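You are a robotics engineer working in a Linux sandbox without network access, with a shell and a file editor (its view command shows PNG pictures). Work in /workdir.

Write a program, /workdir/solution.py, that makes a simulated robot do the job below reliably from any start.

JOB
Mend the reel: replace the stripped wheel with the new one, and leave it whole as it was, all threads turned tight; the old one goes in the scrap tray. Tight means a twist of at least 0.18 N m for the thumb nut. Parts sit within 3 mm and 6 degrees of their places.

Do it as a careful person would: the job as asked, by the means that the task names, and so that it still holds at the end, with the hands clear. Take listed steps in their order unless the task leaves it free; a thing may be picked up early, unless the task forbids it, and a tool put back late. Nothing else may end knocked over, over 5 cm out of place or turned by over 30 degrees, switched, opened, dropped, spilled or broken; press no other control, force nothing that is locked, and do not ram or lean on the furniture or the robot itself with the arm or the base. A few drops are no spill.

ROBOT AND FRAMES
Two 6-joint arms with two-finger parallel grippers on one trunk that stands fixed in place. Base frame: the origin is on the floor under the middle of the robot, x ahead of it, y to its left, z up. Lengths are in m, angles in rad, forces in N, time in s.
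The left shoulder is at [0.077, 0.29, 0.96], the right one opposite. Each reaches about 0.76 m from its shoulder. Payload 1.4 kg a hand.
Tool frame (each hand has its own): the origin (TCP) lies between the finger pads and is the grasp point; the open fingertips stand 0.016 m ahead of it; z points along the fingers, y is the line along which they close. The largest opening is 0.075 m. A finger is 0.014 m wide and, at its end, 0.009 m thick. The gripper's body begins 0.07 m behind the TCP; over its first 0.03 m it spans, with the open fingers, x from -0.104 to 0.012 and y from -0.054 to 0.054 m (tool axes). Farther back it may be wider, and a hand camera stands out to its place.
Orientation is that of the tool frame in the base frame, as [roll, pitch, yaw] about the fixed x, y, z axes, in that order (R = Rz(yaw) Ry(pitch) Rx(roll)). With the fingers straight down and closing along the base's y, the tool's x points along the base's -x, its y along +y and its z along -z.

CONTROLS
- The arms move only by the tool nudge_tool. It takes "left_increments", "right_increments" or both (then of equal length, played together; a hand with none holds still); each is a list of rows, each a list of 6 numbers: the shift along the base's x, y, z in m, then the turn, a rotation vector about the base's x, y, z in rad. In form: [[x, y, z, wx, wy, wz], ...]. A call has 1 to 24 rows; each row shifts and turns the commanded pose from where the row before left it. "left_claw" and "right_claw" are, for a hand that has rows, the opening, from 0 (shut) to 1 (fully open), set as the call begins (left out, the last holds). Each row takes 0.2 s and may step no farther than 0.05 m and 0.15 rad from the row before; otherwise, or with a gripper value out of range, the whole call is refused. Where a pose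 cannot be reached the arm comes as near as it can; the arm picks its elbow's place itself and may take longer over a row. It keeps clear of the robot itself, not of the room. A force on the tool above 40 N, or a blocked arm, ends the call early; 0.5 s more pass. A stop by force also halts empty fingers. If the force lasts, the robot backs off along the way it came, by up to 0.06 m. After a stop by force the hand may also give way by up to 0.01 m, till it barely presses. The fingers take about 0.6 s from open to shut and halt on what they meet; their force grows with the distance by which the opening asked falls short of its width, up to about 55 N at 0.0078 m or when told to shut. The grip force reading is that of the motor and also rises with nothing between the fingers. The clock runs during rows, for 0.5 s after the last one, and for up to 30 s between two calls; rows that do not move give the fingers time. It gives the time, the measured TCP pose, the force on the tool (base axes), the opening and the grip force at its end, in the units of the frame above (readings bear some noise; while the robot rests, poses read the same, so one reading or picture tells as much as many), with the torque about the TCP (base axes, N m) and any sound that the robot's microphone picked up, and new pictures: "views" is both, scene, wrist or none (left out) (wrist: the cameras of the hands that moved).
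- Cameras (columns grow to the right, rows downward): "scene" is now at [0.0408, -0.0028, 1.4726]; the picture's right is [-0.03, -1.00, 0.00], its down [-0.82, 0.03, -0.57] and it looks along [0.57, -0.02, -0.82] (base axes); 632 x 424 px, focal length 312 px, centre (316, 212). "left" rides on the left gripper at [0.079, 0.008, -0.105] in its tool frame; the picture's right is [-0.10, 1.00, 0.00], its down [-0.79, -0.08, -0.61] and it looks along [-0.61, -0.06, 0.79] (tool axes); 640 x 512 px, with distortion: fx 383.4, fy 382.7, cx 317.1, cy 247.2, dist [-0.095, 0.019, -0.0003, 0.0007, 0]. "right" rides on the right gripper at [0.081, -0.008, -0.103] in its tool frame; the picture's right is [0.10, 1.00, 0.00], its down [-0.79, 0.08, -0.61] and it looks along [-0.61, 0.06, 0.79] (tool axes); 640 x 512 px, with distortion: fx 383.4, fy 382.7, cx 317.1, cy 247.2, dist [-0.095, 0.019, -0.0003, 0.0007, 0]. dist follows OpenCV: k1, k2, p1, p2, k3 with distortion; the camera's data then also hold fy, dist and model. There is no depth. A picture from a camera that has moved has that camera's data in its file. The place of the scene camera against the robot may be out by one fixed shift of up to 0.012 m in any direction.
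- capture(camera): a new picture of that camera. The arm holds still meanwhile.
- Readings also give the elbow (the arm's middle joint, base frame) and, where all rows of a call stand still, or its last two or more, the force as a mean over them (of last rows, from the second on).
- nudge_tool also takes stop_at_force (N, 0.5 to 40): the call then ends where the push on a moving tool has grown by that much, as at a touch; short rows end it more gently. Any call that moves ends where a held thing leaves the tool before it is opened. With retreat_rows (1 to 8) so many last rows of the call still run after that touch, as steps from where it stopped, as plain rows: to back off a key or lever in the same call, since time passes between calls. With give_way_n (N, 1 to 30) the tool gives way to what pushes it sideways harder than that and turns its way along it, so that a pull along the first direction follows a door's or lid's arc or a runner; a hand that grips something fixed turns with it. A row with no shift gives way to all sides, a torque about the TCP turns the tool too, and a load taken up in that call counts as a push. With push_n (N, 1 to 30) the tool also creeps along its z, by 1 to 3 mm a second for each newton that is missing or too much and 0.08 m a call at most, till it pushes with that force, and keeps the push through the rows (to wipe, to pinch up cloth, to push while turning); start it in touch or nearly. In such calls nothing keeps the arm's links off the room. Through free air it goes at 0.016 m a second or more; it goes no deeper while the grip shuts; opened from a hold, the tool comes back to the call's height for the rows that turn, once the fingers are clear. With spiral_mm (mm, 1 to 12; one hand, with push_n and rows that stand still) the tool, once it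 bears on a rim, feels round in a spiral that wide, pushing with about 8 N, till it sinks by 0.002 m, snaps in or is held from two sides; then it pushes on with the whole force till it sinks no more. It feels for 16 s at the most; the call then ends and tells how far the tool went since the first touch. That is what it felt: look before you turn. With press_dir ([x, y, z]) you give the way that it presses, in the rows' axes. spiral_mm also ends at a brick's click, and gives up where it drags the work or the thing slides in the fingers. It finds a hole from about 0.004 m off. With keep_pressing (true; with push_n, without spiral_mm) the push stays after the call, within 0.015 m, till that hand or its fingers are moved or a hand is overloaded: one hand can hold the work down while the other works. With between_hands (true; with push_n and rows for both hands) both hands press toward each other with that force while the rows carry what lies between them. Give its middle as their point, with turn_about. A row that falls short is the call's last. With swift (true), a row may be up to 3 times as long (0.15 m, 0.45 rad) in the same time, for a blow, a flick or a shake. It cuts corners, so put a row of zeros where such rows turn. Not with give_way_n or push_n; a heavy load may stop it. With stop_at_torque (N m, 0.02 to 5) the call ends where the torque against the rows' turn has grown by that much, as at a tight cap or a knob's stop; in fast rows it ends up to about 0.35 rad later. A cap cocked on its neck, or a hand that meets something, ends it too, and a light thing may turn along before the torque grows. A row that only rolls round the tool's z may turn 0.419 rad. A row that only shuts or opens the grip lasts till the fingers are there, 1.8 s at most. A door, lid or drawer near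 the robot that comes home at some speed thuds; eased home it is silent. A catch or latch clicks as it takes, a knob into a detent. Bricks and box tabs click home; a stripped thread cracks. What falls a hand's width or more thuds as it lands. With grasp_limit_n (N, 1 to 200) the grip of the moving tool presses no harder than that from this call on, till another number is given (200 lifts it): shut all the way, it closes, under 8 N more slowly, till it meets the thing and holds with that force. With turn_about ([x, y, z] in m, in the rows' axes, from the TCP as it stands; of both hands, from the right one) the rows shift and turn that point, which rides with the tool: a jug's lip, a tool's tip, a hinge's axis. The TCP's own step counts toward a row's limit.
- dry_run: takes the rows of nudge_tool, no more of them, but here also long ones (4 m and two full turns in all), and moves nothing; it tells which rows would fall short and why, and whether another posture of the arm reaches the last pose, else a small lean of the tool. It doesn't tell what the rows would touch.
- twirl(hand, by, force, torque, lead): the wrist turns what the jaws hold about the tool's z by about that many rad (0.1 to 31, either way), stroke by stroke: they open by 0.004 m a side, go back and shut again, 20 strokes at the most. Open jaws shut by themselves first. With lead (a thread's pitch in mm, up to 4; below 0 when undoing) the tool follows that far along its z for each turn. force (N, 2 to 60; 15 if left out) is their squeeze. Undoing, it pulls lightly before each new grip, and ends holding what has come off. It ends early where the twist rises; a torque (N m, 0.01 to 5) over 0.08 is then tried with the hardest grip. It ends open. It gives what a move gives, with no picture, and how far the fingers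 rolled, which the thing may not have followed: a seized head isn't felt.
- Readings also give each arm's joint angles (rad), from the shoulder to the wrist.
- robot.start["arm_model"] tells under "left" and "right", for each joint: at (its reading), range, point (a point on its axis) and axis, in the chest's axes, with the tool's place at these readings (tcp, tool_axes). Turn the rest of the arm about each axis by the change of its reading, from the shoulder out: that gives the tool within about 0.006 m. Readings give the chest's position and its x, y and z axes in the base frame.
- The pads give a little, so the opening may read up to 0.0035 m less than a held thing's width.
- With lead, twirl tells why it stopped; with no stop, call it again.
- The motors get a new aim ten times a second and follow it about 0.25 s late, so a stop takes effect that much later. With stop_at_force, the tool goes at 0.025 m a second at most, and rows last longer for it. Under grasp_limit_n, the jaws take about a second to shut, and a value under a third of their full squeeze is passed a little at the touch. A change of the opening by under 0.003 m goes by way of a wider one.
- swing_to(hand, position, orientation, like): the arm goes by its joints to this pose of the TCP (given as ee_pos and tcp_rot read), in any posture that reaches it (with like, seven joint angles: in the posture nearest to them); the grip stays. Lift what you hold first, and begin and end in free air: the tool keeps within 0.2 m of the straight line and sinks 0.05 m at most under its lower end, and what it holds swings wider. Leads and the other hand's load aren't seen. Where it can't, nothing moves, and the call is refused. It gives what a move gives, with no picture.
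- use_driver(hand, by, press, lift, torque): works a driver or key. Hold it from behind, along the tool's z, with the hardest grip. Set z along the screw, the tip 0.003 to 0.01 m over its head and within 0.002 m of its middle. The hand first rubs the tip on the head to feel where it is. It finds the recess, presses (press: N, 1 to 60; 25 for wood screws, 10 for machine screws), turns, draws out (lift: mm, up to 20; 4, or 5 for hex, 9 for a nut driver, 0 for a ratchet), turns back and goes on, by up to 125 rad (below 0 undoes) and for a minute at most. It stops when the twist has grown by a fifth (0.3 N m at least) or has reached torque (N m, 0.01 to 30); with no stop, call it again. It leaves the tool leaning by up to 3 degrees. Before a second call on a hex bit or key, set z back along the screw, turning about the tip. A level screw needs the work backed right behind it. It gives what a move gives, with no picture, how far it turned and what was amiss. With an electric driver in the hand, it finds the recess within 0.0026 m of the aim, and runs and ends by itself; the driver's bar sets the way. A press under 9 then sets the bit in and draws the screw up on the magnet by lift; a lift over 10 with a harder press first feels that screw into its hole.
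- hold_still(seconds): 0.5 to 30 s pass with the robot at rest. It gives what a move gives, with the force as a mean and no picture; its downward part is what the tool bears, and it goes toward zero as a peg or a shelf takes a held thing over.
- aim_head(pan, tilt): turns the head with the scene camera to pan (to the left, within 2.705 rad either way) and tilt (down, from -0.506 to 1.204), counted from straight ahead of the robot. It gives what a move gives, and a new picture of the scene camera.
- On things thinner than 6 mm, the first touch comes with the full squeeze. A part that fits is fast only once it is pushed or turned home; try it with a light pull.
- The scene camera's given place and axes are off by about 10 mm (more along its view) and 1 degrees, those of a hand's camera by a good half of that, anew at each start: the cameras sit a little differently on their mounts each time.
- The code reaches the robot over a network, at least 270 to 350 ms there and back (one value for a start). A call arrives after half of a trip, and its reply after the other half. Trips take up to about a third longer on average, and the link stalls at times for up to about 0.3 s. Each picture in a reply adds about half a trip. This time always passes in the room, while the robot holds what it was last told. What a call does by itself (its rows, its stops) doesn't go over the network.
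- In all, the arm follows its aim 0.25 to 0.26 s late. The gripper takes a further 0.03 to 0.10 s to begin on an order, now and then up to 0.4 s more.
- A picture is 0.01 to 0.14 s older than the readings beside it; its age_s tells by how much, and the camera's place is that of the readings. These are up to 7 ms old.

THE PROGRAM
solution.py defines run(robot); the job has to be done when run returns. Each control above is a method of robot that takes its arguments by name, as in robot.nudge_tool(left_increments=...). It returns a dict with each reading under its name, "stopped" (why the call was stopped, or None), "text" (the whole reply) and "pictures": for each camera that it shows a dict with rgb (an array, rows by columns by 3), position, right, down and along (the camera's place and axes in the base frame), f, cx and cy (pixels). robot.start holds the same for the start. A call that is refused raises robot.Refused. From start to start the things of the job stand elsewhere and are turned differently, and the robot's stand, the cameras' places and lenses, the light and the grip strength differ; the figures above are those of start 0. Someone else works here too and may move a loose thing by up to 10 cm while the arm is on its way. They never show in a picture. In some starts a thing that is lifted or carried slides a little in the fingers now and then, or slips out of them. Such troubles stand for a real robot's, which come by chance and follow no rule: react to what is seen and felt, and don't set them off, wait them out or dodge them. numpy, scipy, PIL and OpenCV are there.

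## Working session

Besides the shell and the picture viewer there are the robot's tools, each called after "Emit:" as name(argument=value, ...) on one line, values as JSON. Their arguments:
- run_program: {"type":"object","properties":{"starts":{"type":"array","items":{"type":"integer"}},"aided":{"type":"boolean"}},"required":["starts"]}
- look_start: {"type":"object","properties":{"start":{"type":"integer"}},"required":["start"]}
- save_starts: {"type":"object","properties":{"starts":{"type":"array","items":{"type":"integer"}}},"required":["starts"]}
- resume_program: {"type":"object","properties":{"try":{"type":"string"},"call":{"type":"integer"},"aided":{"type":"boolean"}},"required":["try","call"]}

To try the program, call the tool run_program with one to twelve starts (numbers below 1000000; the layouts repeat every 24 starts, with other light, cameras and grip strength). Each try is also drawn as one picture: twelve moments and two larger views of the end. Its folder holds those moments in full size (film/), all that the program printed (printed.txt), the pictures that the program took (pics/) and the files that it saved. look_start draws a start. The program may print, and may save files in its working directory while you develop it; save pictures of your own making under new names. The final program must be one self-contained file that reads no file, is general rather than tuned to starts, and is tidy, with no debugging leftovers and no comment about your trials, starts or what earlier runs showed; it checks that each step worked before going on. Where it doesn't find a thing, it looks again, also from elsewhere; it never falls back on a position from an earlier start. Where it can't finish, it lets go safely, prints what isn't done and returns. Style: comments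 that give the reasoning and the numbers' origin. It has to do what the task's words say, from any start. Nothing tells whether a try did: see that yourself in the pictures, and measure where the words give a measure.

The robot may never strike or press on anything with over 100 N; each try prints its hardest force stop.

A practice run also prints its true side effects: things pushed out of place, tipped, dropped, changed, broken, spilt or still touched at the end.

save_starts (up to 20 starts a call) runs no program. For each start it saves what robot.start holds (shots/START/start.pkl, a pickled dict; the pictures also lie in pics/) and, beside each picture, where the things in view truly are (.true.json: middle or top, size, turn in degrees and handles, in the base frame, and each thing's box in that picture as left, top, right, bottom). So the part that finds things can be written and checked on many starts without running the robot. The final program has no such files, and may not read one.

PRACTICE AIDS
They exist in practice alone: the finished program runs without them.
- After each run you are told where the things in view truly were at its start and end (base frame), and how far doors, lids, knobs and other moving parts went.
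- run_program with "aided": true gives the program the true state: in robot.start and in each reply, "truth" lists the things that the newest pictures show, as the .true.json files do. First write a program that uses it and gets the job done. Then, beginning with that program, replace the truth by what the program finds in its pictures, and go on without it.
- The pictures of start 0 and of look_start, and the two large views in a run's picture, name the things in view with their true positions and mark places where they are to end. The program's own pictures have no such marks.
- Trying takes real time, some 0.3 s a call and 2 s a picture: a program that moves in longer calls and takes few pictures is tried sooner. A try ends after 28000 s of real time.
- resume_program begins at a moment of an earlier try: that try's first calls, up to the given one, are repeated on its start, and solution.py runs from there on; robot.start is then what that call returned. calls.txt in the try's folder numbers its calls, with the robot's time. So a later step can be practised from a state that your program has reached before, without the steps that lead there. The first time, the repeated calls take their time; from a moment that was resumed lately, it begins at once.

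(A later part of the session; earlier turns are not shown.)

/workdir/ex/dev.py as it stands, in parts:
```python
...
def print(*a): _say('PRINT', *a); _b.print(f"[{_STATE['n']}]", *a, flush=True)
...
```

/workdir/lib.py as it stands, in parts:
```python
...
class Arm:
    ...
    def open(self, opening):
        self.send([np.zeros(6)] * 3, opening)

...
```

```bash
cd /workdir && cat src/c_models.py src/e_bench.py
```

```text
# ------------------------------------------------------------------------------ the gripper

# Outline of the two fingers as the right hand's camera sees them (tool axes, jaws shut), triangulated
# from pictures at several openings, with the points to take on each stretch. The left hand is its
# mirror image.
FINGER_OUTLINES = (
    (1, np.array([[6.7, 25.9, -57.8], [6.3, 7.0, -11.8], [6.2, 2.45, 14.6], [5.95, 0.0, 15.65],
                  [-5.1, 0.0, 15.6], [-17.5, -0.15, 1.1], [-36.4, 1.35, -18.85]]) * MM,
     (12, 8, 1, 4, 4, 9)),
    (-1, np.array([[3.8, -25.1, -59.9], [6.0, -23.4, -49.6], [6.05, -7.5, -11.8], [5.85, -2.9, 14.85],
                   [6.2, -0.2, 15.7], [-4.75, -0.05, 15.2], [-17.45, -0.1, 1.65],
                   [-35.5, -1.35, -18.15]]) * MM,
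     (3, 12, 8, 1, 4, 4, 9)))
FULL_OPENING, FINGERTIP = 75 * MM, 16 * MM
JAW_ROOM = 16 * MM  # how much wider than a part the jaws open
PINCH = np.array([0, 0, 9.5 * MM])  # where the pads take a part: 6.5 mm behind the fingertips


def finger_outlines(side, opening):
    mirror = [1, -1, 1] if side == "left" else [1, 1, 1]
    return [((corners + [0, sign * opening / 2, 0]) * mirror, counts)
            for sign, corners, counts in FINGER_OUTLINES]


def hand_points(opening):
    """Points on the outside of the fingers, the gripper's body, the wrist and the camera, as drawn."""
    half = opening / 2
    return np.r_[box((-0.006, 0.007), (-half - 0.004, -half, half, half + 0.004), (0.016,)),
                 box((-0.017, 0.007), (-half - 0.008, -half, half, half + 0.008), (0.001,)),
                 box((-0.037, 0.007), (-half - 0.013, half + 0.013), (-0.02,)),
                 box((-0.104, -0.046, 0.012), (-0.06, 0, 0.06), (-0.065, -0.1, -0.16)),
                 box((0.06, 0.08, 0.1), (-0.025, 0, 0.025), (-0.09, -0.125))]


def strikes(points, width):
    """Whether the hand, reaching in to shut on something width wide, meets any of the points (tool axes)."""
    x, y, behind = points[:, 0], np.abs(points[:, 1]), FINGERTIP - points[:, 2]
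    fingers = ((behind > 0) & (x < 7 * MM) & (x > -6 * MM - 0.9 * behind) &
               (y > width / 2 + 1.5 * MM) & (y < (width + JAW_ROOM) / 2 + 5 * MM + behind / 4))
    body = (behind > 75 * MM) & (x > -0.11) & (x < 0.018) & (y < 0.065)
    camera = (behind > 100 * MM) & (x > 0) & (x < 0.105) & (y < 0.03)
    return (fingers | body | camera).any()


def backed(tool, distance):
    return shifted(tool, -distance * tool[:3, 2])


def grip_pose(point, yaw, lean):
    """The tool's pose with its pinch at a point and its fingers leaning toward the bearing yaw."""
    rotation = turn(yaw * UP) @ turn([0, -lean, 0]) @ FINGERS_DOWN
    return pose(rotation, point - rotation @ PINCH)


def design_seat(side):
    """The hand camera's pose in the tool frame as drawn; each one really sits about 5 mm off."""
    sign = 1 if side == "left" else -1
    along, right = np.array([-0.6094, -0.0597 * sign, 0.7906]), np.array([-0.0975 * sign, 0.9952, 0])
    return pose(squared_up(np.array([right, np.cross(along, right), along]).T),
                [0.0795, 0.0078 * sign, -0.1046])


def find_seat(picture, side, opening):
    """Fits the dark fingers' outline; gives the camera's true pose in the tool frame, and the fit."""
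    view = View(picture, design_seat(side))
    darkness = -view.tones.max(-1)
    edges = []
    for corners, counts in finger_outlines(side, opening):
        middle = corners[[1, -2]].mean(0)
        for start, end, count in zip(corners, corners[1:], counts):
            across = np.cross(end - start, start - view.eye)
            across *= np.sign(across @ (start - middle))
            edges.append(line_edge(start, end, unit(across), count, darkness, least=5, scatter=0.25))
    outline = joined(edges)
    shifts = lattice((15 * MM, 0.75 * MM), (15 * MM, 0.75 * MM), (22 * MM, 2 * MM)) @ view.frame[:3, :3].T
    start = best_of(view, lambda frame: [outline.only(slice(None, None, 2))], [np.eye(4)], shifts, cap=5)
    fit = Fit(view, lambda frame: [outline], np.eye(4), spread(10 * MM, 0.8 * DEG), (6, 4, 2, 2), start,
              pivot=view.eye)
    return inverse(fit.frame) @ view.frame, fit


def hide_gripper(view, tool, side, opening):
    for corners, _ in finger_outlines(side, opening):
        root = corners[[0, -1]] + [[0, 0, -5 * MM], [-25 * MM, 0, -30 * MM]]
        pixels = view.project(carry(tool, np.r_[root[:1], corners, root[1:]]))
        outline = [np.round(pixels).astype(np.int32)]
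        cv2.fillPoly(view.hidden, outline, 1)
        cv2.polylines(view.hidden, outline, True, 1, 5)
    view.hidden |= view.mask_of(carry(tool, box((-0.09, 0.012), (-0.07, 0.07), (-0.1, -0.055))), 3)


# ------------------------------------------------------------------------------ the reel's parts

class Part:
    """A round part, in a frame at the middle of its underside. Measures are given in mm.

    tubes (inner radius, outer radius, low, high) make up its bulk. rims (radius, height) and flanks
    (radius, low, high) are the edges that show, low_rims those that show only from below, and faces
    (radius, height) are rings in its colour.
    handles (height, least width, most width) are where it can be held, the usual one first. rests
    (tilt, leeway, in degrees) are the ways it can lie on the bench, the nearest to upright first. It
    belongs at the height seat in the jig.
    """

    def __init__(self, name, tubes, rims, flanks, faces, low_rims=(), colour=pale, handles=((0, 0, 0),),
                 rests=(), seat=0, toothed=False):
        self.name, self.colour, self.toothed = name, colour, toothed
        self.tubes, self.rims, self.low_rims, self.flanks = (np.array(rows) * MM
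                                                             for rows in (tubes, rims, low_rims, flanks))
        self.skin = np.concatenate([radius * circle(24) + height * UP for radius, height in faces]) * MM
        self.handles, self.rests, self.seat = np.array(handles) * MM, np.array(rests) * DEG, seat * MM
        self.grip, _, self.width = self.handles[0]
        self.radius, self.top = self.tubes[:, 1].max(), self.tubes[:, 3].max()
        self.hull = np.concatenate([cylinder(*tube[1:]) for tube in self.tubes])
        self.bulk = np.concatenate([cylinder(radius, low, high) for inner, outer, low, high in self.tubes
                                    for radius in np.linspace(outer, inner, 6)])

    def covers(self, frame, points, eye, grow):
        """Which of the points the part, standing at frame, hides from the eye."""
        start = carry(inverse(frame), points)
        ray = carry(inverse(frame), eye) - start
        nearest = -(start[:, :2] * ray[:, :2]).sum(1) / np.maximum((ray[:, :2] ** 2).sum(1), 1e-12)
        covered = np.zeros(len(start), bool)
        for inner, outer, low, high in self.tubes:
            ends = np.sort([(level - start[:, 2]) / ray[:, 2] for level in (low - grow, high + grow)], 0)
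            enters, leaves = ends.clip(0.004, 1)  # a point does not hide itself
            first, least, last = (np.linalg.norm(start[:, :2] + share[:, None] * ray[:, :2], axis=1)
                                  for share in (enters, nearest.clip(enters, leaves), leaves))
            covered |= (leaves > enters) & (least < outer + grow) & (np.maximum(first, last) > inner - grow)
        return covered

    def edges(self, view, frame, others=(), teeth=True):
        """Its edges that show in a view, a point about every 4 mm on the rims."""
        eye = carry(inverse(frame), view.eye)
        options = dict(image=view.tones, least=2.5)
        below = eye[2] < 0
        edges = [round_edge(radius, height * UP, int(14 + radius / (0.7 * MM)), **options)
                 for radius, height in [*self.rims, *(self.low_rims if below else ())]]
        for radius, low, high in self.flanks:
            for sign in (-1, 1):
                out = heading(bearing(eye) + sign * np.arccos(radius / max(np.hypot(*eye[:2]), radius)))
                edges.append(line_edge(radius * out + low * UP, radius * out + high * UP, out,
                                       int((high - low) / (2 * MM)), **options))
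        if self.toothed and teeth:
            for angle in np.arange(TEETH) * TOOTH:
                tip, root, last_root = (radius * heading(angle + ahead) + (0 if below else DISC_TOP) * UP
                                        for radius, ahead in ((TIP_RADIUS, 0), (ROOT_RADIUS, 0), (ROOT_RADIUS, -TOOTH)))
                edges += [line_edge(last_root, tip, heading(angle), 2, **options),
                          line_edge(root, tip, heading(angle + np.pi / 2), 1, **options)]
        outline = joined(edges)
        points = carry(frame, outline.points)
        covered = self.covers(frame, points, view.eye, -0.8 * MM)
        return [uncovered(outline.only(~covered), frame, view, others)]

    def find(self, view, guess, covariance, others=(), pivot=None, starts=None):
        """Fits the part near a guess, after a search over three sigma of its place."""
        variances, axes = np.linalg.eigh(covariance[:3, :3])
        # Along the view a shift changes little in the picture, so it may be sought in longer steps.
        sight = unit(guess[:3, 3] - view.eye)
        steps = 0.7 * MM / np.maximum(np.linalg.norm(np.cross(axes.T, sight), axis=1), 0.2)
        halves = 3 * np.sqrt(variances)
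        if np.prod(2 * halves / steps + 1) > 12000:  # too many to try: one direction is left to the fit
            halves[np.abs(axes.T @ sight).argmax() if variances[0] > 0.3 * variances[2] else 0] = 0
        start = best_of(view, lambda frame: self.edges(view, frame, others, teeth=False), starts or [guess],
                        lattice(*zip(halves, steps)) @ axes.T, cap=5, blur=1.2)
        if self.toothed:
            phases = [start @ upright((0, 0, 0), angle) for angle in np.linspace(-0.45, 0.5, 20) * TOOTH]
            start = best_of(view, lambda frame: self.edges(view, frame, others), phases, np.zeros((1, 3)))
        fit = Fit(view, lambda frame: self.edges(view, frame, others), guess, covariance, (4, 3, 2, 1.5),
                  start, pivot, swell=0.15 * MM / self.radius)
        skin = carry(fit.frame, self.skin)
        for part, place in [(self, fit.frame), *others]:
            skin = skin[~part.covers(place, skin, view.eye, -0.8 * MM)]
        tint, in_sight = view.share_of(self.colour, skin)
        # The hand's shadow dulls the colours, so a trace of them does where the outline is beyond doubt.
        least = 0.1 if fit.count >= 45 and fit.share >= 0.7 else 0.35
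        fit.sure = fit.count >= 20 and fit.share >= 0.45 and tint >= least and in_sight >= 5
        return fit

    def fits_round(self, view, place):
        """The distinct fits of a part that lies any way up near a place, the best first."""
        fits, distinct = [self.refit(view, frame) for frame in self.guesses(view, place)], []
        for fit in sorted((fit for fit in fits if fit.sure), key=lambda fit: -fit.count * fit.share):
            if all(np.linalg.norm(carry(fit.frame, self.top * UP) - carry(other.frame, self.top * UP)) +
                   np.linalg.norm(fit.frame[:3, 3] - other.frame[:3, 3]) > 5 * MM for other in distinct):
                distinct.append(fit)
        return distinct

    def through(self, views, fit):
        """Refines a fit in one view after another; gives the last fit and how well each view bears it out."""
        support = []
        for view in views:
            doubt = 4 * fit.covariance + spread(1.5 * MM, 1 * DEG)
            trial = self.find(view, fit.frame, doubt, pivot=self.middle_of(fit.frame))
            support.append(trial.sure * trial.count * trial.share)
            fit = trial if trial.sure else fit
        return fit, support

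    def middle_of(self, frame):
        return carry(frame, self.top / 2 * UP)

    def guesses(self, view, place, count=20):
        """The poses, near a place and any way up, whose silhouettes best match the patches of its colour."""
        shrink, scored = 4, []
        near = view.mask_of(place + box(*[(-60 * MM, 60 * MM)] * 2, (0, 70 * MM)))[::shrink, ::shrink] > 0
        patch = cv2.blur(np.float32(self.colour(view.rgb) & (view.hidden == 0)), (shrink, shrink))[::shrink, ::shrink]
        for height in np.array([10, 30, 55]) * MM:
            middle = place + height * UP
            u, v = np.round(view.project(middle)).astype(int)
            half = shrink * int(1.6 * view.lens[0, 0] * self.radius / np.linalg.norm(middle - view.eye) / shrink + 2)
            for rotation in ALL_WAYS_UP:
                frame = pose(rotation, middle - rotation[:, 2] * self.top / 2)
                shape = np.max([view.mask_of(carry(frame, cylinder(*tube[1:]))) for tube in self.tubes], 0)
                shape = cv2.getRectSubPix(np.float32(shape), (2 * half + 1,) * 2, (float(u), float(v)))
                shape = cv2.blur(shape, (shrink, shrink))[::shrink, ::shrink]
                # The overlap of the two, against their union in the neighbourhood.
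                common, around = (cv2.filter2D(patch, -1, kernel, borderType=cv2.BORDER_CONSTANT)
                                  for kernel in (shape, cv2.dilate(shape, np.ones((5, 5)))))
                score = near * common / (shape.sum() + around - common)
                row, column = np.unravel_index(score.argmax(), score.shape)
                found = view.on_level((column * shrink, row * shrink), middle[2])
                scored.append((score.max(), shifted(frame, found - middle)))
        upright_ones = scored[::len(ALL_WAYS_UP)]
        return [frame for _, frame in upright_ones + sorted(scored, key=lambda entry: -entry[0])[:count]]

    def refit(self, view, frame):
        """Fits the part again and again from a rough pose, each time from where the last fit led."""
        for shift, angle in ((4 * MM, 10 * DEG), (2 * MM, 5 * DEG)):
            sight = unit(frame[:3, 3] - view.eye)
            doubt = spread(shift / 2.5, [angle, angle, TOOTH if self.toothed else 1e-3], frame[:3, :3])
            doubt[:3, :3] += np.outer(sight, sight) * shift ** 2
            fit = self.find(view, frame, doubt, pivot=self.middle_of(frame))
            frame = fit.frame
        return fit


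def uncovered(edge, frame, view, others):
    """What is left of an edge behind the other parts, given with their poses."""
    for part, place in others:
        edge = edge.only(~part.covers(place, carry(frame, edge.points), view.eye, 0.7 * MM))
    return edge


def taken_along(others, old, new):
    return [(part, new @ inverse(old) @ place) for part, place in others]


# Evenly over the sphere, about 15 degrees apart: a spiral that goes on by the golden angle.
ALL_WAYS_UP = [turn(np.arccos(height) * heading(2.39996 * index))
               for index, height in enumerate(np.linspace(1, -1, 160))]

# All measures are from pictures of the parts from several sides, scaled by the lid's 80 mm. Heights
# in the jig count from the bench. Rims are a little less than the bulk, as their edges are broken.
TEETH, TIP_RADIUS, ROOT_RADIUS, DISC_TOP = 18, 25.3 * MM, 20.9 * MM, 6.1 * MM
TOOTH = 2 * np.pi / TEETH
WHEEL_SHAPE = dict(tubes=[(5.3, 25, 0, 6.5), (5.3, 12, 6.5, 25.5)],
                   rims=[(11.57, 25.2), (5.76, 25.5), (11.9, 6.9)], flanks=[(11.85, 9, 23)],
                   low_rims=[(5.5, 0)], faces=[(8.7, 25), (11.9, 16), (17, 6.5), (14, 0)],
                   handles=[(18, 24, 24), (3.3, 42, 51)], rests=[(0, 50), (124, 12)], seat=18, toothed=True)
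OLD_WHEEL = Part("stripped wheel", colour=brown, **WHEEL_SHAPE)
NEW_WHEEL = Part("new wheel", colour=azure, **WHEEL_SHAPE)
LID = Part("lid", tubes=[(34, 36.5, 0, 5), (5.3, 40, 5, 7.5), (5.3, 13.2, 7.5, 23)],
           rims=[(40.16, 7.43), (13.48, 9.3), (12.31, 23), (5.32, 22.9)], flanks=[(13.39, 10, 21)],
           low_rims=[(40, 5), (36.5, 0), (5.3, 5)], faces=[(30, 8), (25, 4.5)],
           handles=[(18.5, 26, 26)], rests=[(0, 50)], seat=39)
NUT = Part("thumb nut", tubes=[(4.1, 8, 0, 6), (4.1, 14, 6, 15)],
           rims=[(13.53, 14.2), (4.09, 15.2), (13.8, 6.4)], flanks=[(13.75, 7.5, 13.5)],
           low_rims=[(7.8, 0.3), (4.1, 0)], faces=[(9, 15), (13.8, 10), (11, 6)],
           colour=black, handles=[(12.5, 28, 28), (10, 28, 28)], rests=[(0, 25), (92, 12)], seat=62)
CASE = Part("case", tubes=[(0, 40, 14, 18), (37, 40, 18, 44), (0, 5, 18, 62), (0, 4, 62, 76)],
            rims=[(40.05, 43.5), (3.3, 75.5)], flanks=[(5, 46, 61), (4, 63, 75)], faces=[(38.5, 44)])
STUD_TOP = CASE.top
PITCH, THREAD = 1.25 * MM, 7.5 * MM  # the nut comes free of the thread that far above its seat
LEAD = PITCH / (2 * np.pi)  # per rad


# ------------------------------------------------------------------------------ plate and tray

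class Slab:
    """A box of warm colour that stands on the bench; xs, ys and top are its extent in its frame."""

    def __init__(self, xs, ys, top, colour, taper=0):
        self.xs, self.ys, self.top, self.taper = np.array(xs) * MM, np.array(ys) * MM, top * MM, taper * MM
        self.colour = colour
        self.hull = box(self.xs, self.ys, (0, self.top))
        corners = self.hull[[0, 4, 6, 2]]
        self.sides = [(a, b, unit(np.cross(b - a, UP))) for a, b in zip(corners, np.roll(corners, -1, 0))]

    def outline(self, view, frame, image):
        """Its outline against the bench: the foot of the sides that face the eye, else their top."""
        eye = carry(inverse(frame), view.eye)
        rises = [self.top * UP if (eye - a) @ out < 0 else -self.taper * out for a, _, out in self.sides]
        return joined([line_edge(a + rise, b + rise, out, 16, image, least=8, scatter=1.0)
                       for (a, b, out), rise in zip(self.sides, rises)])

    def rim(self, image):
        return joined([line_edge(a + self.top * UP, b + self.top * UP, out, 24, image, least=8)
                       for a, b, out in self.sides])

    def find(self, view, guess, covariance, pivot=None, others=(), yaws=(0,), step=2 * MM, reaches=(16, 10, 6, 3)):
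        # Whatever is not bench counts for most, so that a white label does not break the outline.
        image = cv2.GaussianBlur(np.float32(35 * warm(view.rgb) + 65 * ~teal(view.rgb)), (0, 0), 1.0)

        def edges_at(frame):
            return [uncovered(self.outline(view, frame, image), frame, view, taken_along(others, guess, frame))]

        lever = 0 if pivot is None else np.linalg.norm(pivot - guess[:3, 3])
        half = 2.5 * (np.sqrt(covariance[:3, :3].trace() / 2) + lever * np.sqrt(covariance[3:, 3:].trace() / 3))
        half = np.clip(half, 3 * step, 25 * step)
        start = best_of(view, edges_at, [guess @ upright((0, 0, 0), yaw) for yaw in yaws],
                        lattice((half, step), (half, step), (0, step)), cap=10, blur=0.2 * reaches[0])
        return Fit(view, edges_at, guess, covariance, reaches, start, pivot)


# The jig's frame stands on the bench under the reel's post, with x toward the case's lug.
PLATE = Slab((-62, 72), (-70, 70), 13.5, orange)
TRAY = Slab((-60, 60), (-60, 60), 30, scarlet, taper=3)
TRAY_FLOOR, TRAY_INSIDE = 4 * MM, 56 * MM
SCREWS = [np.array([x, y, 14.2]) * MM for x in (-54, 64) for y in (-62, 62)]
SCREW_RADIUS = 3.9 * MM
LUG = box((0.038, 0.066), (-0.028, 0.028), (0.014, 0.032))  # with the two blocks that flank it
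PEG_REACH, PEG_TOP = 49 * MM, 26 * MM  # the pegs that stand round the case
BLOCKS = box((0.050, 0.054, 0.058), (-0.022, -0.019, 0.019, 0.022), (0.026,))


def find_plate(view, guess, covariance, pivot, others):
    """Fits the plate by its colour, then finely by the rim of its top and by its four screws."""
    rough = PLATE.find(view, guess, covariance, pivot, others,
                       yaws=np.array([0, -4, 4]) * DEG if covariance[5, 5] > (2 * DEG) ** 2 else (0,))
    red = np.ascontiguousarray(view.rgb[..., 0])  # in red the top outshines flanks, bench and screws
    screws = joined([round_edge(SCREW_RADIUS, centre, 12, red, darker_outside=False, least=8, scatter=0.3)
                     for centre in SCREWS])
    lug = view.mask_of(carry(rough.frame, LUG), 2)
    edges = [uncovered(edge.only(view.at(lug, edge.in_picture(view, rough.frame)[0]) == 0), rough.frame,
                       view, taken_along(others, guess, rough.frame)) for edge in (PLATE.rim(red), screws)]
    fit = Fit(view, lambda frame: edges, guess, covariance, (7, 4, 3, 2), rough.frame, pivot)
    fit.sure = fit.count >= 20 and fit.share >= 0.75
    return fit


# ------------------------------------------------------------------------------ the bench from above

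CELL = 3 * MM  # about one pixel of the head camera on the bench
MAP_X, MAP_Y = np.arange(0.1, 1.0, CELL), np.arange(-0.7, 0.7, CELL)
BENCH_HUE = np.array([0.63, 1, 1.09])  # red and blue against green, the mean over many pictures
LOOSE_HEIGHT = 30 * MM  # no loose thing of the job is taller than the tray


def largest(mask):
    _, labels, sizes, _ = cv2.connectedComponentsWithStats(mask.astype(np.uint8))
    return labels == 1 + sizes[1:, cv2.CC_STAT_AREA].argmax() if len(sizes) > 1 else mask


def filled_hull(mask):
    hull = np.zeros(mask.shape, np.uint8)
    if mask.any():
        cv2.fillConvexPoly(hull, cv2.convexHull(cv2.findNonZero(mask.astype(np.uint8))), 1)
    return hull > 0


def depth_in(mask):
    return cv2.distanceTransform(mask.astype(np.uint8), cv2.DIST_L2, 5) * CELL


def mean_over_ring(mask, inner, outer):
    offsets = np.arange(-int(outer / CELL), int(outer / CELL) + 1) * CELL
    radii = np.hypot(*np.meshgrid(offsets, offsets))
    ring = ((radii >= inner) & (radii <= outer)).astype(np.float32)
    return cv2.filter2D(mask.astype(np.float32), -1, ring / ring.sum(), borderType=cv2.BORDER_CONSTANT)


class Survey:
    """The head camera's picture, laid out on the bench's plane at the height level."""

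    def __init__(self, picture, level, hands=()):
        self.view, self.level = View(picture), level
        self.places = np.stack(np.meshgrid(MAP_X, MAP_Y, [level], indexing="ij"), -1)[:, :, 0]
        self.pixels = self.view.project(self.places)
        self.rgb = cv2.remap(self.view.rgb, self.pixels.astype(np.float32), None, cv2.INTER_LINEAR)
        if teal(self.rgb).any():  # takes out the camera's colour cast, in which the bench's sheen may look grey
            cast = np.median(self.rgb[teal(self.rgb)], 0) / BENCH_HUE
            self.rgb, self.view.rgb = (np.float32(rgb * cast[1] / cast) for rgb in (self.rgb, self.view.rgb))
        mat = ndimage.binary_opening(teal(self.rgb), iterations=2)
        self.bench = filled_hull(largest(mat))
        self.free = ndimage.binary_closing(mat) & self.bench
        # The leaflet is the largest pale thing on the bench, and its drawings look like the parts.
        paper = largest(ndimage.binary_closing(pale(self.rgb), iterations=2) & (depth_in(self.bench) > 10 * MM))
        paper &= paper.sum() * CELL ** 2 > 0.015  # three times the lid's area
        foot = self.view.eye * [1, 1, 0]
        paper[self.cells(foot + 1.5 * (self.places[paper] - foot))] = True  # it goes on past the bench
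        self.leaflet = filled_hull(paper)
        for points in hands:  # a black fingertip seen against the bench would pass for the nut
            self.bench &= ~self.shadow(points, 8)
        self.heights = None

    def spot(self, colour, radius, height, avoid=()):
        """The middle of the likeliest patch of a colour, about radius wide and lying at height."""
        patch = colour(self.rgb) & self.bench & ~self.free
        for place, reach in avoid:
            patch &= np.linalg.norm((self.places - place)[..., :2], axis=-1) > reach
        # A loose thing fills its circle, and has bare bench round it and no more of its colour.
        filled = mean_over_ring(patch, 0, 0.85 * radius)
        apart = mean_over_ring(self.free, 1.4 * radius + 10 * MM, 1.4 * radius + 22 * MM)
        alone = 1 - mean_over_ring(patch, 1.4 * radius + 10 * MM, 1.4 * radius + 22 * MM)
        score = (filled > 0.3) * filled * alone * (0.3 + apart) * np.where(self.leaflet, 0.3, 1)
        if score.max() < 0.08:
            return None
        peak = self.places[np.unravel_index(score.argmax(), score.shape)]
        middle = self.places[patch & (np.linalg.norm(self.places - peak, axis=-1) < 1.5 * radius)].mean(0)
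        # What is raised is seen against a place farther from the camera.
        return middle + (self.view.eye - middle) * [1, 1, 0] * height / (self.view.eye[2] - self.level)

    def find_part(self, part, avoid=()):
        # Seen from the head, the nut's top may shine as brightly as the bench round it.
        return self.spot(grey if part is NUT else part.colour, part.radius, 0.3 * part.top, avoid)

    def find_slab(self, slab, give=0.5 * MM):
        """The pose of the plate or the tray, which may stand higher or lower by give; None if not seen."""
        middle = self.spot(slab.colour, 65 * MM, slab.top / 2)
        if middle is None:
            return None
        guess = upright(middle)
        fit = slab.find(self.view, guess, spread([12 * MM, 12 * MM, give], [1e-3, 1e-3, 1.0]),
                        yaws=np.arange(-45, 45, 6) * DEG, step=3 * MM, reaches=(4, 3, 2))
        return fit.frame if fit.share > 0.6 else None

    def find_jig(self):
        """The plate's pose. Its size in the picture tells the bench's height, the lug's dark blocks its yaw."""
        square = self.find_slab(PLATE, give=30 * MM)
        if square is None:
            return None
        middle = [PLATE.xs.mean(), 0, 0]
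        turns = [square @ upright(middle, yaw) @ upright(np.negative(middle)) for yaw in np.arange(4) * np.pi / 2]
        red = np.ascontiguousarray(self.view.rgb[..., 0])
        guess = min(turns, key=lambda frame: self.view.at(red, self.view.project(carry(frame, BLOCKS))).mean())
        rim = uncovered(PLATE.rim(red), guess, self.view, [(CASE, guess)])
        doubt = spread([10 * MM, 10 * MM, 20 * MM], [1e-4, 1e-4, 0.1])
        fit = Fit(self.view, lambda frame: [rim], guess, doubt, (3, 2, 2))
        return levelled(fit.frame) if fit.share > 0.6 else None

    def shadow(self, points, grow=1):
        """The cells that a body with these corners hides."""
        return self.view.at(self.view.mask_of(points, grow), self.pixels) > 0

    def build_heights(self, jig, without=(), parts=(CASE, LID, NUT), tray=None):
        """How tall things may be over each cell, with parts on the jig, but without some bodies (corners)."""
        heights = np.where(self.bench & ~self.free, LOOSE_HEIGHT, 0.0)
        known = [] if tray is None else [carry(tray, TRAY.hull)]
        for points in [*without, *known, carry(jig, PLATE.hull), carry(jig, CASE.hull)]:
            heights[self.shadow(points)] = 0
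        heights = ndimage.grey_opening(heights, 3)  # drops the fringes that are left
        local = carry(inverse(jig), self.places)[..., :2]
        radii = np.linalg.norm(local, axis=-1)
        for cells, top in ([((local > body.min(0)[:2]) & (local < body.max(0)[:2])).all(-1), body[:, 2].max()]
                           for body in (PLATE.hull, LUG)):
            heights[cells] = top
        for inner, outer, top in [(CASE.radius, PEG_REACH, PEG_TOP)] + [
                (inner, outer, part.seat + high) for part in parts for inner, outer, _, high in part.tubes]:
            heights = np.maximum(heights, top * ((radii > inner - CELL) & (radii < outer + CELL)))
        if tray is not None:
            out = np.abs(carry(inverse(tray), self.places)[..., :2]).max(-1)
            heights = np.select([out < TRAY_INSIDE - CELL, out < TRAY.xs[1] + CELL], [TRAY_FLOOR, TRAY.top], heights)
        # The leaflet leans back from its foot; a slope of 2 is steeper than it stands.
        self.heights = np.maximum(heights, ndimage.maximum_filter(2 * depth_in(self.leaflet), 5))

    def cells(self, points):
        index = np.round((points[..., :2] - [MAP_X[0], MAP_Y[0]]) / CELL).astype(int)
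        return tuple(np.moveaxis(index.clip(0, np.array(self.free.shape) - 1), -1, 0))

    def headroom(self, points):
        """How far the lowest of the points is above what stands on the bench there."""
        return (points[:, 2] - self.level - self.heights[self.cells(points)]).min()

    def tops_round(self, place):
        """Points on the bench and on top of what stands on it, as far from a place as the hand extends."""
        near = np.linalg.norm((self.places - place)[..., :2], axis=-1) < 0.2
        return self.places[near] + self.heights[near][:, None] * UP

    def occupy(self, place, radius):
        self.free &= np.linalg.norm((self.places - place)[..., :2], axis=-1) > radius

    def free_places(self, radius, near):
        """Places with room for a part and the fingers round it, the handiest first."""
        room = depth_in(self.free)[::4, ::4]
        places = self.places[::4, ::4]
        cost = np.linalg.norm(places - near, axis=-1) - 1.5 * np.minimum(room, radius + 45 * MM)
        roomy = room > radius + 24 * MM
        return places[roomy][cost[roomy].argsort()]
```

View /workdir/runs/031_start1074/film.png

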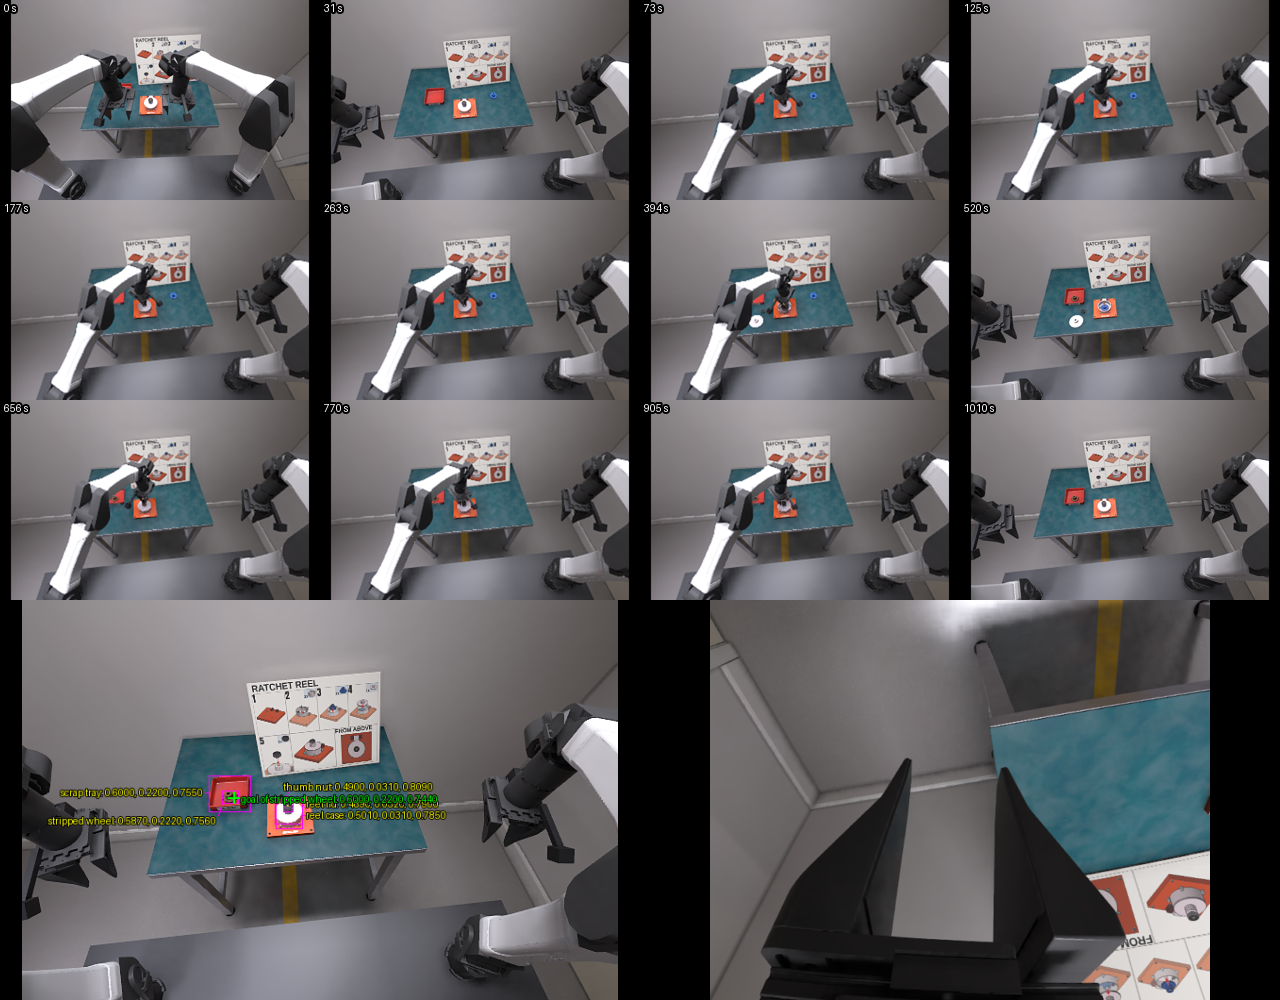

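```bash
cd /workdir && cmp solution.py lib.py && grep -nE "truth|pickle|open\(['\"]|_say|imwrite|import os" solution.py; wc -l solution.py; md5sum solution.py; cp solution.py sol_final_a.py
```

```text
2111 solution.py
7497f6e42c3143510e437e92f07ec946  solution.py
```

Emit:
run_program(starts=[2016,2017,2018,2019,2020,2021,2022,2023,2024,2025,2026,2027], aided=false)

```text
start 2016: the program ran to its end; ended at 1111 s after 509 calls; force stops 0; side effects: none; picture: runs/032_start2016/film.png
truly, at the start (base frame, m): reel case middle [0.501, 0.03, 0.785], turned -90.0 degrees; new wheel middle [0.548, -0.18, 0.752], turned 139.0 degrees; reel lid middle [0.49, 0.03, 0.79], turned -90.0 degrees; thumb nut middle [0.49, 0.03, 0.809], turned -90.0 degrees; scrap tray top [0.6, 0.22, 0.744], turned -90.0 degrees; scrap tray middle [0.6, 0.22, 0.755], turned -90.0 degrees
truly, at the end (base frame, m): reel case middle [0.501, 0.031, 0.785], turned -91.0 degrees; reel lid middle [0.49, 0.032, 0.79], turned -92.0 degrees; thumb nut middle [0.49, 0.031, 0.809], turned -142.0 degrees; stripped wheel middle [0.588, 0.222, 0.756], turned -65.0 degrees; scrap tray top [0.6, 0.22, 0.744], turned -90.0 degrees; scrap tray middle [0.6, 0.22, 0.755], turned -90.0 degrees
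The reel is mended.

start 2017: the program ran to its end; ended at 1058 s after 447 calls; force stops 0; side effects: none; picture: runs/032_start2017/film.png
truly, at the start (base frame, m): reel case middle [0.501, -0.07, 0.785], turned -90.0 degrees; new wheel middle [0.548, -0.223, 0.752], turned 80.0 degrees; reel lid middle [0.49, -0.07, 0.79], turned -90.0 degrees; thumb nut middle [0.49, -0.07, 0.809], turned -90.0 degrees; scrap tray top [0.6, 0.12, 0.744], turned -90.0 degrees; scrap tray middle [0.6, 0.12, 0.755], turned -90.0 degrees; leaflet middle [0.721, -0.19, 0.873], turned -88.0 degrees
truly, at the end (base frame, m): reel case middle [0.501, -0.069, 0.785], turned -92.0 degrees; reel lid middle [0.489, -0.069, 0.79], turned -87.0 degrees; thumb nut middle [0.49, -0.069, 0.809], turned -116.0 degrees; stripped wheel middle [0.603, 0.118, 0.756], turned -64.0 degrees; scrap tray top [0.6, 0.12, 0.744], turned -90.0 degrees
Trouble: the thumb nut is not where it was.
The reel is mended.

start 2018: the program ran to its end; ended at 917 s after 401 calls; force stops 0; side effects: none; picture: runs/032_start2018/film.png
truly, at the start (base frame, m): reel case middle [0.501, 0.03, 0.785], turned -90.0 degrees; new wheel middle [0.611, -0.06, 0.752], turned -140.0 degrees; reel lid middle [0.49, 0.03, 0.79], turned -90.0 degrees; thumb nut middle [0.49, 0.03, 0.809], turned -90.0 degrees; scrap tray top [0.6, 0.22, 0.744], turned -90.0 degrees; scrap tray middle [0.6, 0.22, 0.755], turned -90.0 degrees
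truly, at the end (base frame, m): reel case middle [0.501, 0.031, 0.785], turned -92.0 degrees; reel lid middle [0.49, 0.031, 0.79], turned -89.0 degrees; thumb nut middle [0.49, 0.031, 0.809], turned -78.0 degrees; stripped wheel middle [0.599, 0.221, 0.756], turned -63.0 degrees; scrap tray top [0.6, 0.22, 0.744], turned -90.0 degrees; scrap tray middle [0.6, 0.22, 0.755], turned -90.0 degrees
The reel is mended.

start 2019: the program ran to its end; ended at 929 s after 388 calls; force stops 0; side effects: none; picture: runs/032_start2019/film.png
truly, at the start (base frame, m): reel case middle [0.501, -0.12, 0.785], turned -90.0 degrees; new wheel middle [0.45, -0.248, 0.752], turned -26.0 degrees; reel lid middle [0.49, -0.12, 0.79], turned -90.0 degrees; thumb nut middle [0.49, -0.12, 0.809], turned -90.0 degrees; scrap tray top [0.6, 0.07, 0.744], turned -90.0 degrees; scrap tray middle [0.6, 0.07, 0.755], turned -90.0 degrees; leaflet middle [0.713, -0.238, 0.873], turned -81.0 degrees
truly, at the end (base frame, m): reel case middle [0.501, -0.119, 0.785], turned -91.0 degrees; reel lid middle [0.49, -0.118, 0.79], turned -89.0 degrees; thumb nut middle [0.49, -0.119, 0.809], turned -82.0 degrees; stripped wheel middle [0.58, 0.054, 0.756], turned -75.0 degrees; scrap tray top [0.6, 0.07, 0.744], turned -90.0 degrees
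The reel is mended.

start 2020: the program ran to its end; ended at 932 s after 382 calls; force stops 0; side effects: none; picture: runs/032_start2020/film.png
truly, at the start (base frame, m): reel case middle [0.501, -0.17, 0.785], turned -90.0 degrees; new wheel middle [0.483, -0.319, 0.752], turned 164.0 degrees; reel lid middle [0.49, -0.17, 0.79], turned -90.0 degrees; thumb nut middle [0.49, -0.17, 0.809], turned -90.0 degrees; scrap tray top [0.6, 0.02, 0.744], turned -90.0 degrees; scrap tray middle [0.6, 0.02, 0.755], turned -90.0 degrees
truly, at the end (base frame, m): reel case middle [0.501, -0.169, 0.785], turned -92.0 degrees; new wheel middle [0.49, -0.169, 0.77], turned -173.0 degrees; reel lid middle [0.49, -0.169, 0.79], turned -92.0 degrees; thumb nut middle [0.49, -0.169, 0.809], turned -87.0 degrees; stripped wheel middle [0.582, 0.008, 0.756], turned -74.0 degrees; scrap tray top [0.6, 0.02, 0.744], turned -90.0 degrees
The reel is mended.

start 2021: the program ran to its end; ended at 986 s after 420 calls; force stops 0; side effects: none; picture: runs/032_start2021/film.png
truly, at the start (base frame, m): reel case middle [0.401, -0.17, 0.785], turned -90.0 degrees; new wheel middle [0.386, -0.32, 0.752], turned 152.0 degrees; reel lid middle [0.39, -0.17, 0.79], turned -90.0 degrees; thumb nut middle [0.39, -0.17, 0.809], turned -90.0 degrees; scrap tray top [0.5, 0.02, 0.744], turned -90.0 degrees; scrap tray middle [0.5, 0.02, 0.755], turned -90.0 degrees; leaflet middle [0.651, -0.281, 0.873], turned -100.0 degrees
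truly, at the end (base frame, m): reel case middle [0.401, -0.169, 0.785], turned -91.0 degrees; new wheel middle [0.39, -0.168, 0.77], turned 168.0 degrees; reel lid middle [0.39, -0.169, 0.79], turned -89.0 degrees; thumb nut middle [0.39, -0.169, 0.809], turned -80.0 degrees; stripped wheel middle [0.488, 0.009, 0.756], turned -73.0 degrees; scrap tray top [0.5, 0.02, 0.744], turned -90.0 degrees
Trouble: the thumb nut is not where it was.
The thumb nut is held up 5 mm above its seat; lining it up again.
The reel is mended.

start 2022: the program ran to its end; ended at 1094 s after 481 calls; force stops 0; side effects: none; picture: runs/032_start2022/film.png
truly, at the start (base frame, m): reel case middle [0.501, -0.07, 0.785], turned -90.0 degrees; new wheel middle [0.493, -0.207, 0.752], turned 125.0 degrees; reel lid middle [0.49, -0.07, 0.79], turned -90.0 degrees; thumb nut middle [0.49, -0.07, 0.809], turned -90.0 degrees; scrap tray top [0.6, 0.12, 0.744], turned -90.0 degrees; scrap tray middle [0.6, 0.12, 0.755], turned -90.0 degrees
truly, at the end (base frame, m): reel case middle [0.501, -0.069, 0.785], turned -92.0 degrees; reel lid middle [0.49, -0.068, 0.79], turned -91.0 degrees; thumb nut middle [0.49, -0.069, 0.809], turned 139.0 degrees; stripped wheel middle [0.601, 0.12, 0.756], turned -67.0 degrees; scrap tray top [0.6, 0.12, 0.744], turned -90.0 degrees
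The thumb nut is held up 6 mm above its seat; lining it up again.
The reel is mended.

start 2023: the program ran to its end; ended at 898 s after 381 calls; force stops 0; side effects: none; picture: runs/032_start2023/film.png
truly, at the start (base frame, m): reel case middle [0.501, -0.12, 0.785], turned -90.0 degrees; new wheel middle [0.595, -0.327, 0.752], turned -149.0 degrees; reel lid middle [0.49, -0.12, 0.79], turned -90.0 degrees; thumb nut middle [0.49, -0.12, 0.809], turned -90.0 degrees; scrap tray top [0.6, 0.07, 0.744], turned -90.0 degrees; scrap tray middle [0.6, 0.07, 0.755], turned -90.0 degrees
truly, at the end (base frame, m): reel case middle [0.501, -0.119, 0.785], turned -92.0 degrees; new wheel middle [0.49, -0.119, 0.77], turned -132.0 degrees; reel lid middle [0.49, -0.118, 0.79], turned -90.0 degrees; thumb nut middle [0.49, -0.119, 0.809], turned -80.0 degrees; stripped wheel middle [0.587, 0.059, 0.756], turned -77.0 degrees; scrap tray top [0.6, 0.07, 0.744], turned -90.0 degrees
The reel is mended.

start 2024: the program ran to its end; ended at 885 s after 392 calls; force stops 0; side effects: none; picture: runs/032_start2024/film.png
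truly, at the start (base frame, m): reel case middle [0.401, -0.17, 0.785], turned -90.0 degrees; new wheel middle [0.318, -0.293, 0.752], turned 53.0 degrees; reel lid middle [0.39, -0.17, 0.79], turned -90.0 degrees; thumb nut middle [0.39, -0.17, 0.809], turned -90.0 degrees; scrap tray top [0.5, 0.02, 0.744], turned -90.0 degrees; scrap tray middle [0.5, 0.02, 0.755], turned -90.0 degrees; leaflet middle [0.612, -0.28, 0.873], turned -88.0 degrees
truly, at the end (base frame, m): reel case middle [0.401, -0.169, 0.785], turned -92.0 degrees; new wheel middle [0.39, -0.169, 0.77], turned 70.0 degrees; reel lid middle [0.39, -0.168, 0.79], turned -88.0 degrees; thumb nut middle [0.39, -0.169, 0.809], turned -85.0 degrees; stripped wheel middle [0.477, 0.003, 0.756], turned -72.0 degrees; scrap tray top [0.5, 0.02, 0.744], turned -90.0 degrees; leaflet middle [0.612, -0.28, 0.873], turned -88.0 degrees
The thumb nut is held up 5 mm above its seat; lining it up again.
The reel is mended.

start 2025: the program ran to its end; ended at 907 s after 384 calls; force stops 0; side effects: none; picture: runs/032_start2025/film.png
truly, at the start (base frame, m): reel case middle [0.501, -0.07, 0.785], turned -90.0 degrees; new wheel middle [0.395, -0.055, 0.752], turned 39.0 degrees; reel lid middle [0.49, -0.07, 0.79], turned -90.0 degrees; thumb nut middle [0.49, -0.07, 0.809], turned -90.0 degrees; scrap tray top [0.6, 0.12, 0.744], turned -90.0 degrees; scrap tray middle [0.6, 0.12, 0.755], turned -90.0 degrees
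truly, at the end (base frame, m): reel case middle [0.501, -0.069, 0.785], turned -92.0 degrees; new wheel middle [0.49, -0.069, 0.77], turned 28.0 degrees; reel lid middle [0.49, -0.068, 0.79], turned -90.0 degrees; thumb nut middle [0.49, -0.069, 0.809], turned -69.0 degrees; stripped wheel middle [0.575, 0.102, 0.756], turned -80.0 degrees; scrap tray top [0.6, 0.12, 0.744], turned -90.0 degrees
The reel is mended.

start 2026: the program ran to its end; ended at 984 s after 400 calls; force stops 0; side effects: none; picture: runs/032_start2026/film.png
truly, at the start (base frame, m): reel case middle [0.501, -0.12, 0.785], turned -90.0 degrees; new wheel middle [0.407, -0.253, 0.752], turned 147.0 degrees; reel lid middle [0.49, -0.12, 0.79], turned -90.0 degrees; thumb nut middle [0.49, -0.12, 0.809], turned -90.0 degrees; scrap tray top [0.6, 0.07, 0.744], turned -90.0 degrees; scrap tray middle [0.6, 0.07, 0.755], turned -90.0 degrees; leaflet middle [0.745, -0.236, 0.873], turned -80.0 degrees
truly, at the end (base frame, m): reel case middle [0.501, -0.119, 0.785], turned -92.0 degrees; reel lid middle [0.49, -0.119, 0.79], turned -90.0 degrees; thumb nut middle [0.49, -0.119, 0.809], turned -88.0 degrees; stripped wheel middle [0.585, 0.058, 0.756], turned -75.0 degrees; scrap tray top [0.6, 0.07, 0.744], turned -90.0 degrees
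Trouble: the new wheel is not where it was.
The reel is mended.

start 2027: the program ran to its end; ended at 900 s after 378 calls; force stops 0; side effects: none; picture: runs/032_start2027/film.png
truly, at the start (base frame, m): reel case middle [0.446, -0.05, 0.785], turned -135.0 degrees; new wheel middle [0.526, -0.145, 0.752], turned -78.0 degrees; reel lid middle [0.438, -0.042, 0.79], turned -135.0 degrees; thumb nut middle [0.438, -0.042, 0.809], turned -135.0 degrees; scrap tray top [0.651, 0.014, 0.744], turned -135.0 degrees; leaflet middle [0.671, -0.237, 0.873], turned -133.0 degrees
truly, at the end (base frame, m): reel case middle [0.447, -0.049, 0.785], turned -137.0 degrees; reel lid middle [0.44, -0.041, 0.79], turned -136.0 degrees; thumb nut middle [0.439, -0.041, 0.809], turned -130.0 degrees; stripped wheel middle [0.635, 0.023, 0.756], turned -119.0 degrees; scrap tray top [0.651, 0.014, 0.744], turned -135.0 degrees
The reel is mended.
```

```bash
cd /workdir && cat lg.py | head -30; cat > t43.py <<'EOF'
import re, glob, sys, numpy as np
for d in sorted(sum((glob.glob(f'runs/{b}_start*') for b in sys.argv[1:]), [])):
    try: txt = open(d + '/log.txt').read()
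    except OSError: continue
    m = [(int(a[1]), float(a[2].split()[2]), int(a[3]), a[4]) for a in re.finditer(r'\[ *(\d+) [^]]*\] +fit thumb nut .* T\[([^]]*)\] y(-?\d+) t(\S+)', txt)]
    if not m: continue
    tw = re.findall(r'tw(-?\d\.\d+) contact', txt)
    w = lambda a: (a + 180) % 360 - 180
    print(d[5:], 'z0', m[0][1], 'z1', m[-1][1], 'dyaw', w(m[-1][2] - m[0][2]), 'tilt', m[-1][3], 'tw', ' '.join(tw[-6:]))
EOF
python t43.py 030 031; tail -n 25 runs/032_start2022/calls.txt | cut -c1-200; ls runs/032_start2022
```

```text
from dv import *
class Log:
    def __init__(s, run):
        d = f'runs/{run}' if glob.glob(f'runs/{run}') else glob.glob(f'runs/{run}*')[0]
        s.__dict__.update(pickle.load(open(d + '/log.pkl', 'rb')))
    def view(s, n, cam=None, hidden=None):
        p = dict(s.pics[n]); p['rgb'] = cv2.imdecode(p['rgb'], -1)
        v = View(p, cam)
        if hidden is not None: v.hidden = np.unpackbits(hidden)[:v.hidden.size].reshape(v.hidden.shape)
        return v
    def at(s, n, name=None): return [f for f in s.fits if f['pic'] == n and (name is None or f['name'] == name)]
    def fview(s, f): return s.view(f['pic'], f['cam'], f['hidden'])
    def show(self, f, **k):
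        class F: found = f['found']; agrees = f['agrees']
        k.setdefault('at', f['frame'][:3, 3]); im = draw(self.fview(f), [F], **k)
        cv2.putText(im, f"{f['pic']} {f['name']} {'ok' if f['sure'] else 'NO'}", (3, 14), 0, 0.5, (0, 255, 255), 1)
        return im
PARTS = {p.name: p for p in (OLD_WHEEL, NEW_WHEEL, LID, NUT, CASE)}
030_start1051 z0 809.0 z1 809.0 dyaw 6 tilt 0 tw 0.09 -0.14 0.25 0.34 0.34 0.42
030_start1052 z0 809.0 z1 809.0 dyaw -51 tilt 0 tw -0.10 0.21 0.34 0.34 0.37 0.46
030_start1053 z0 809.0 z1 809.0 dyaw 10 tilt 0 tw -0.01 0.29 0.34 0.36 0.39 0.42
030_start1054 z0 809.0 z1 809.0 dyaw -37 tilt 0 tw -0.24 0.18 0.37 0.38 0.39 0.40
030_start1055 z0 809.0 z1 809.0 dyaw 5 tilt 0 tw 0.25 0.27 0.30 0.35 0.35 0.41
030_start1056 z0 809.0 z1 809.0 dyaw -51 tilt 0 tw 0.22 0.23 0.32 0.37 0.43 0.49
030_start1057 z0 809.0 z1 809.0 dyaw -42 tilt 0 tw 0.33 0.30 0.25 0.39 0.38 0.47
030_start1058 z0 809.0 z1 809.0 dyaw 7 tilt 0 tw -0.07 0.24 0.27 0.34 0.35 0.50
030_start1059 z0 809.0 z1 809.0 dyaw 7 tilt 0 tw 0.27 0.37 0.37 0.43 0.41 0.46
030_start1060 z0 809.0 z1 809.0 dyaw 2 tilt 0 tw 0.32 0.33 0.38 0.34 0.41 0.45
030_start1061 z0 809.0 z1 809.0 dyaw 5 tilt 0 tw 0.31 0.34 0.35 0.39 0.41 0.43
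030_start1062 z0 809.0 z1 809.0 dyaw -31 tilt 0 tw 0.24 0.30 0.32 0.37 0.40 0.47
031_start1063 z0 809.0 z1 809.0 dyaw 6 tilt 0 tw 0.23 0.31 0.28 0.39 0.37 0.42
031_start1064 z0 809.0 z1 809.0 dyaw 7 tilt 0 tw 0.22 0.27 0.30 0.29 0.32 0.43
031_start1065 z0 809.0 z1 809.0 dyaw 4 tilt 0 tw 0.30 0.25 0.20 0.30 0.40 0.45
031_start1066 z0 809.0 z1 809.0 dyaw 6 tilt 0 tw 0.26 0.31 0.28 0.33 0.39 0.47
031_start1067 z0 809.0 z1 809.0 dyaw -176 tilt 0 tw 0.24 0.33 0.34 0.35 0.38 0.43
031_start1068 z0 809.0 z1 809.0 dyaw 5 tilt 0 tw 0.08 0.00 0.26 0.27 0.33 0.42
031_start1069 z0 809.0 z1 809.0 dyaw 5 tilt 0 tw 0.28 0.33 0.36 0.40 0.38 0.43
031_start1070 z0 809.0 z1 809.0 dyaw 20 tilt 0 tw -0.05 0.25 0.28 0.31 0.35 0.43
031_start1071 z0 809.0 z1 809.0 dyaw 6 tilt 0 tw -0.09 0.30 0.37 0.37 0.39 0.47
031_start1072 z0 809.0 z1 809.0 dyaw 4 tilt 0 tw 0.04 -0.02 0.30 0.35 0.37 0.44
031_start1073 z0 809.0 z1 809.0 dyaw 10 tilt 0 tw -0.08 0.23 0.30 0.36 0.36 0.40
031_start1074 z0 809.0 z1 809.0 dyaw -43 tilt 0 tw 0.10 0.24 0.31 0.31 0.38 0.45
457 1037.3 s nudge_tool
458 1038.9 s nudge_tool
459 1043.6 s nudge_tool
460 1043.9 s capture
461 1046.8 s nudge_tool
462 1052.8 s nudge_tool
463 1053.8 s nudge_tool
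464 1055.5 s nudge_tool
465 1060.1 s nudge_tool
466 1060.5 s capture
467 1063.6 s nudge_tool
468 1069.7 s nudge_tool
469 1071.4 s nudge_tool
470 1072.9 s nudge_tool
471 1074.4 s nudge_tool
472 1076.0 s nudge_tool
473 1077.5 s nudge_tool
474 1079.0 s nudge_tool
475 1080.5 s nudge_tool
476 1081.7 s nudge_tool
477 1083.4 s nudge_tool
478 1085.5 s nudge_tool
479 1087.8 s nudge_tool
480 1088.1 s capture
481 1093.6 s nudge_tool
calls.txt
film
film.png
pics
printed.txt
solution.py
```

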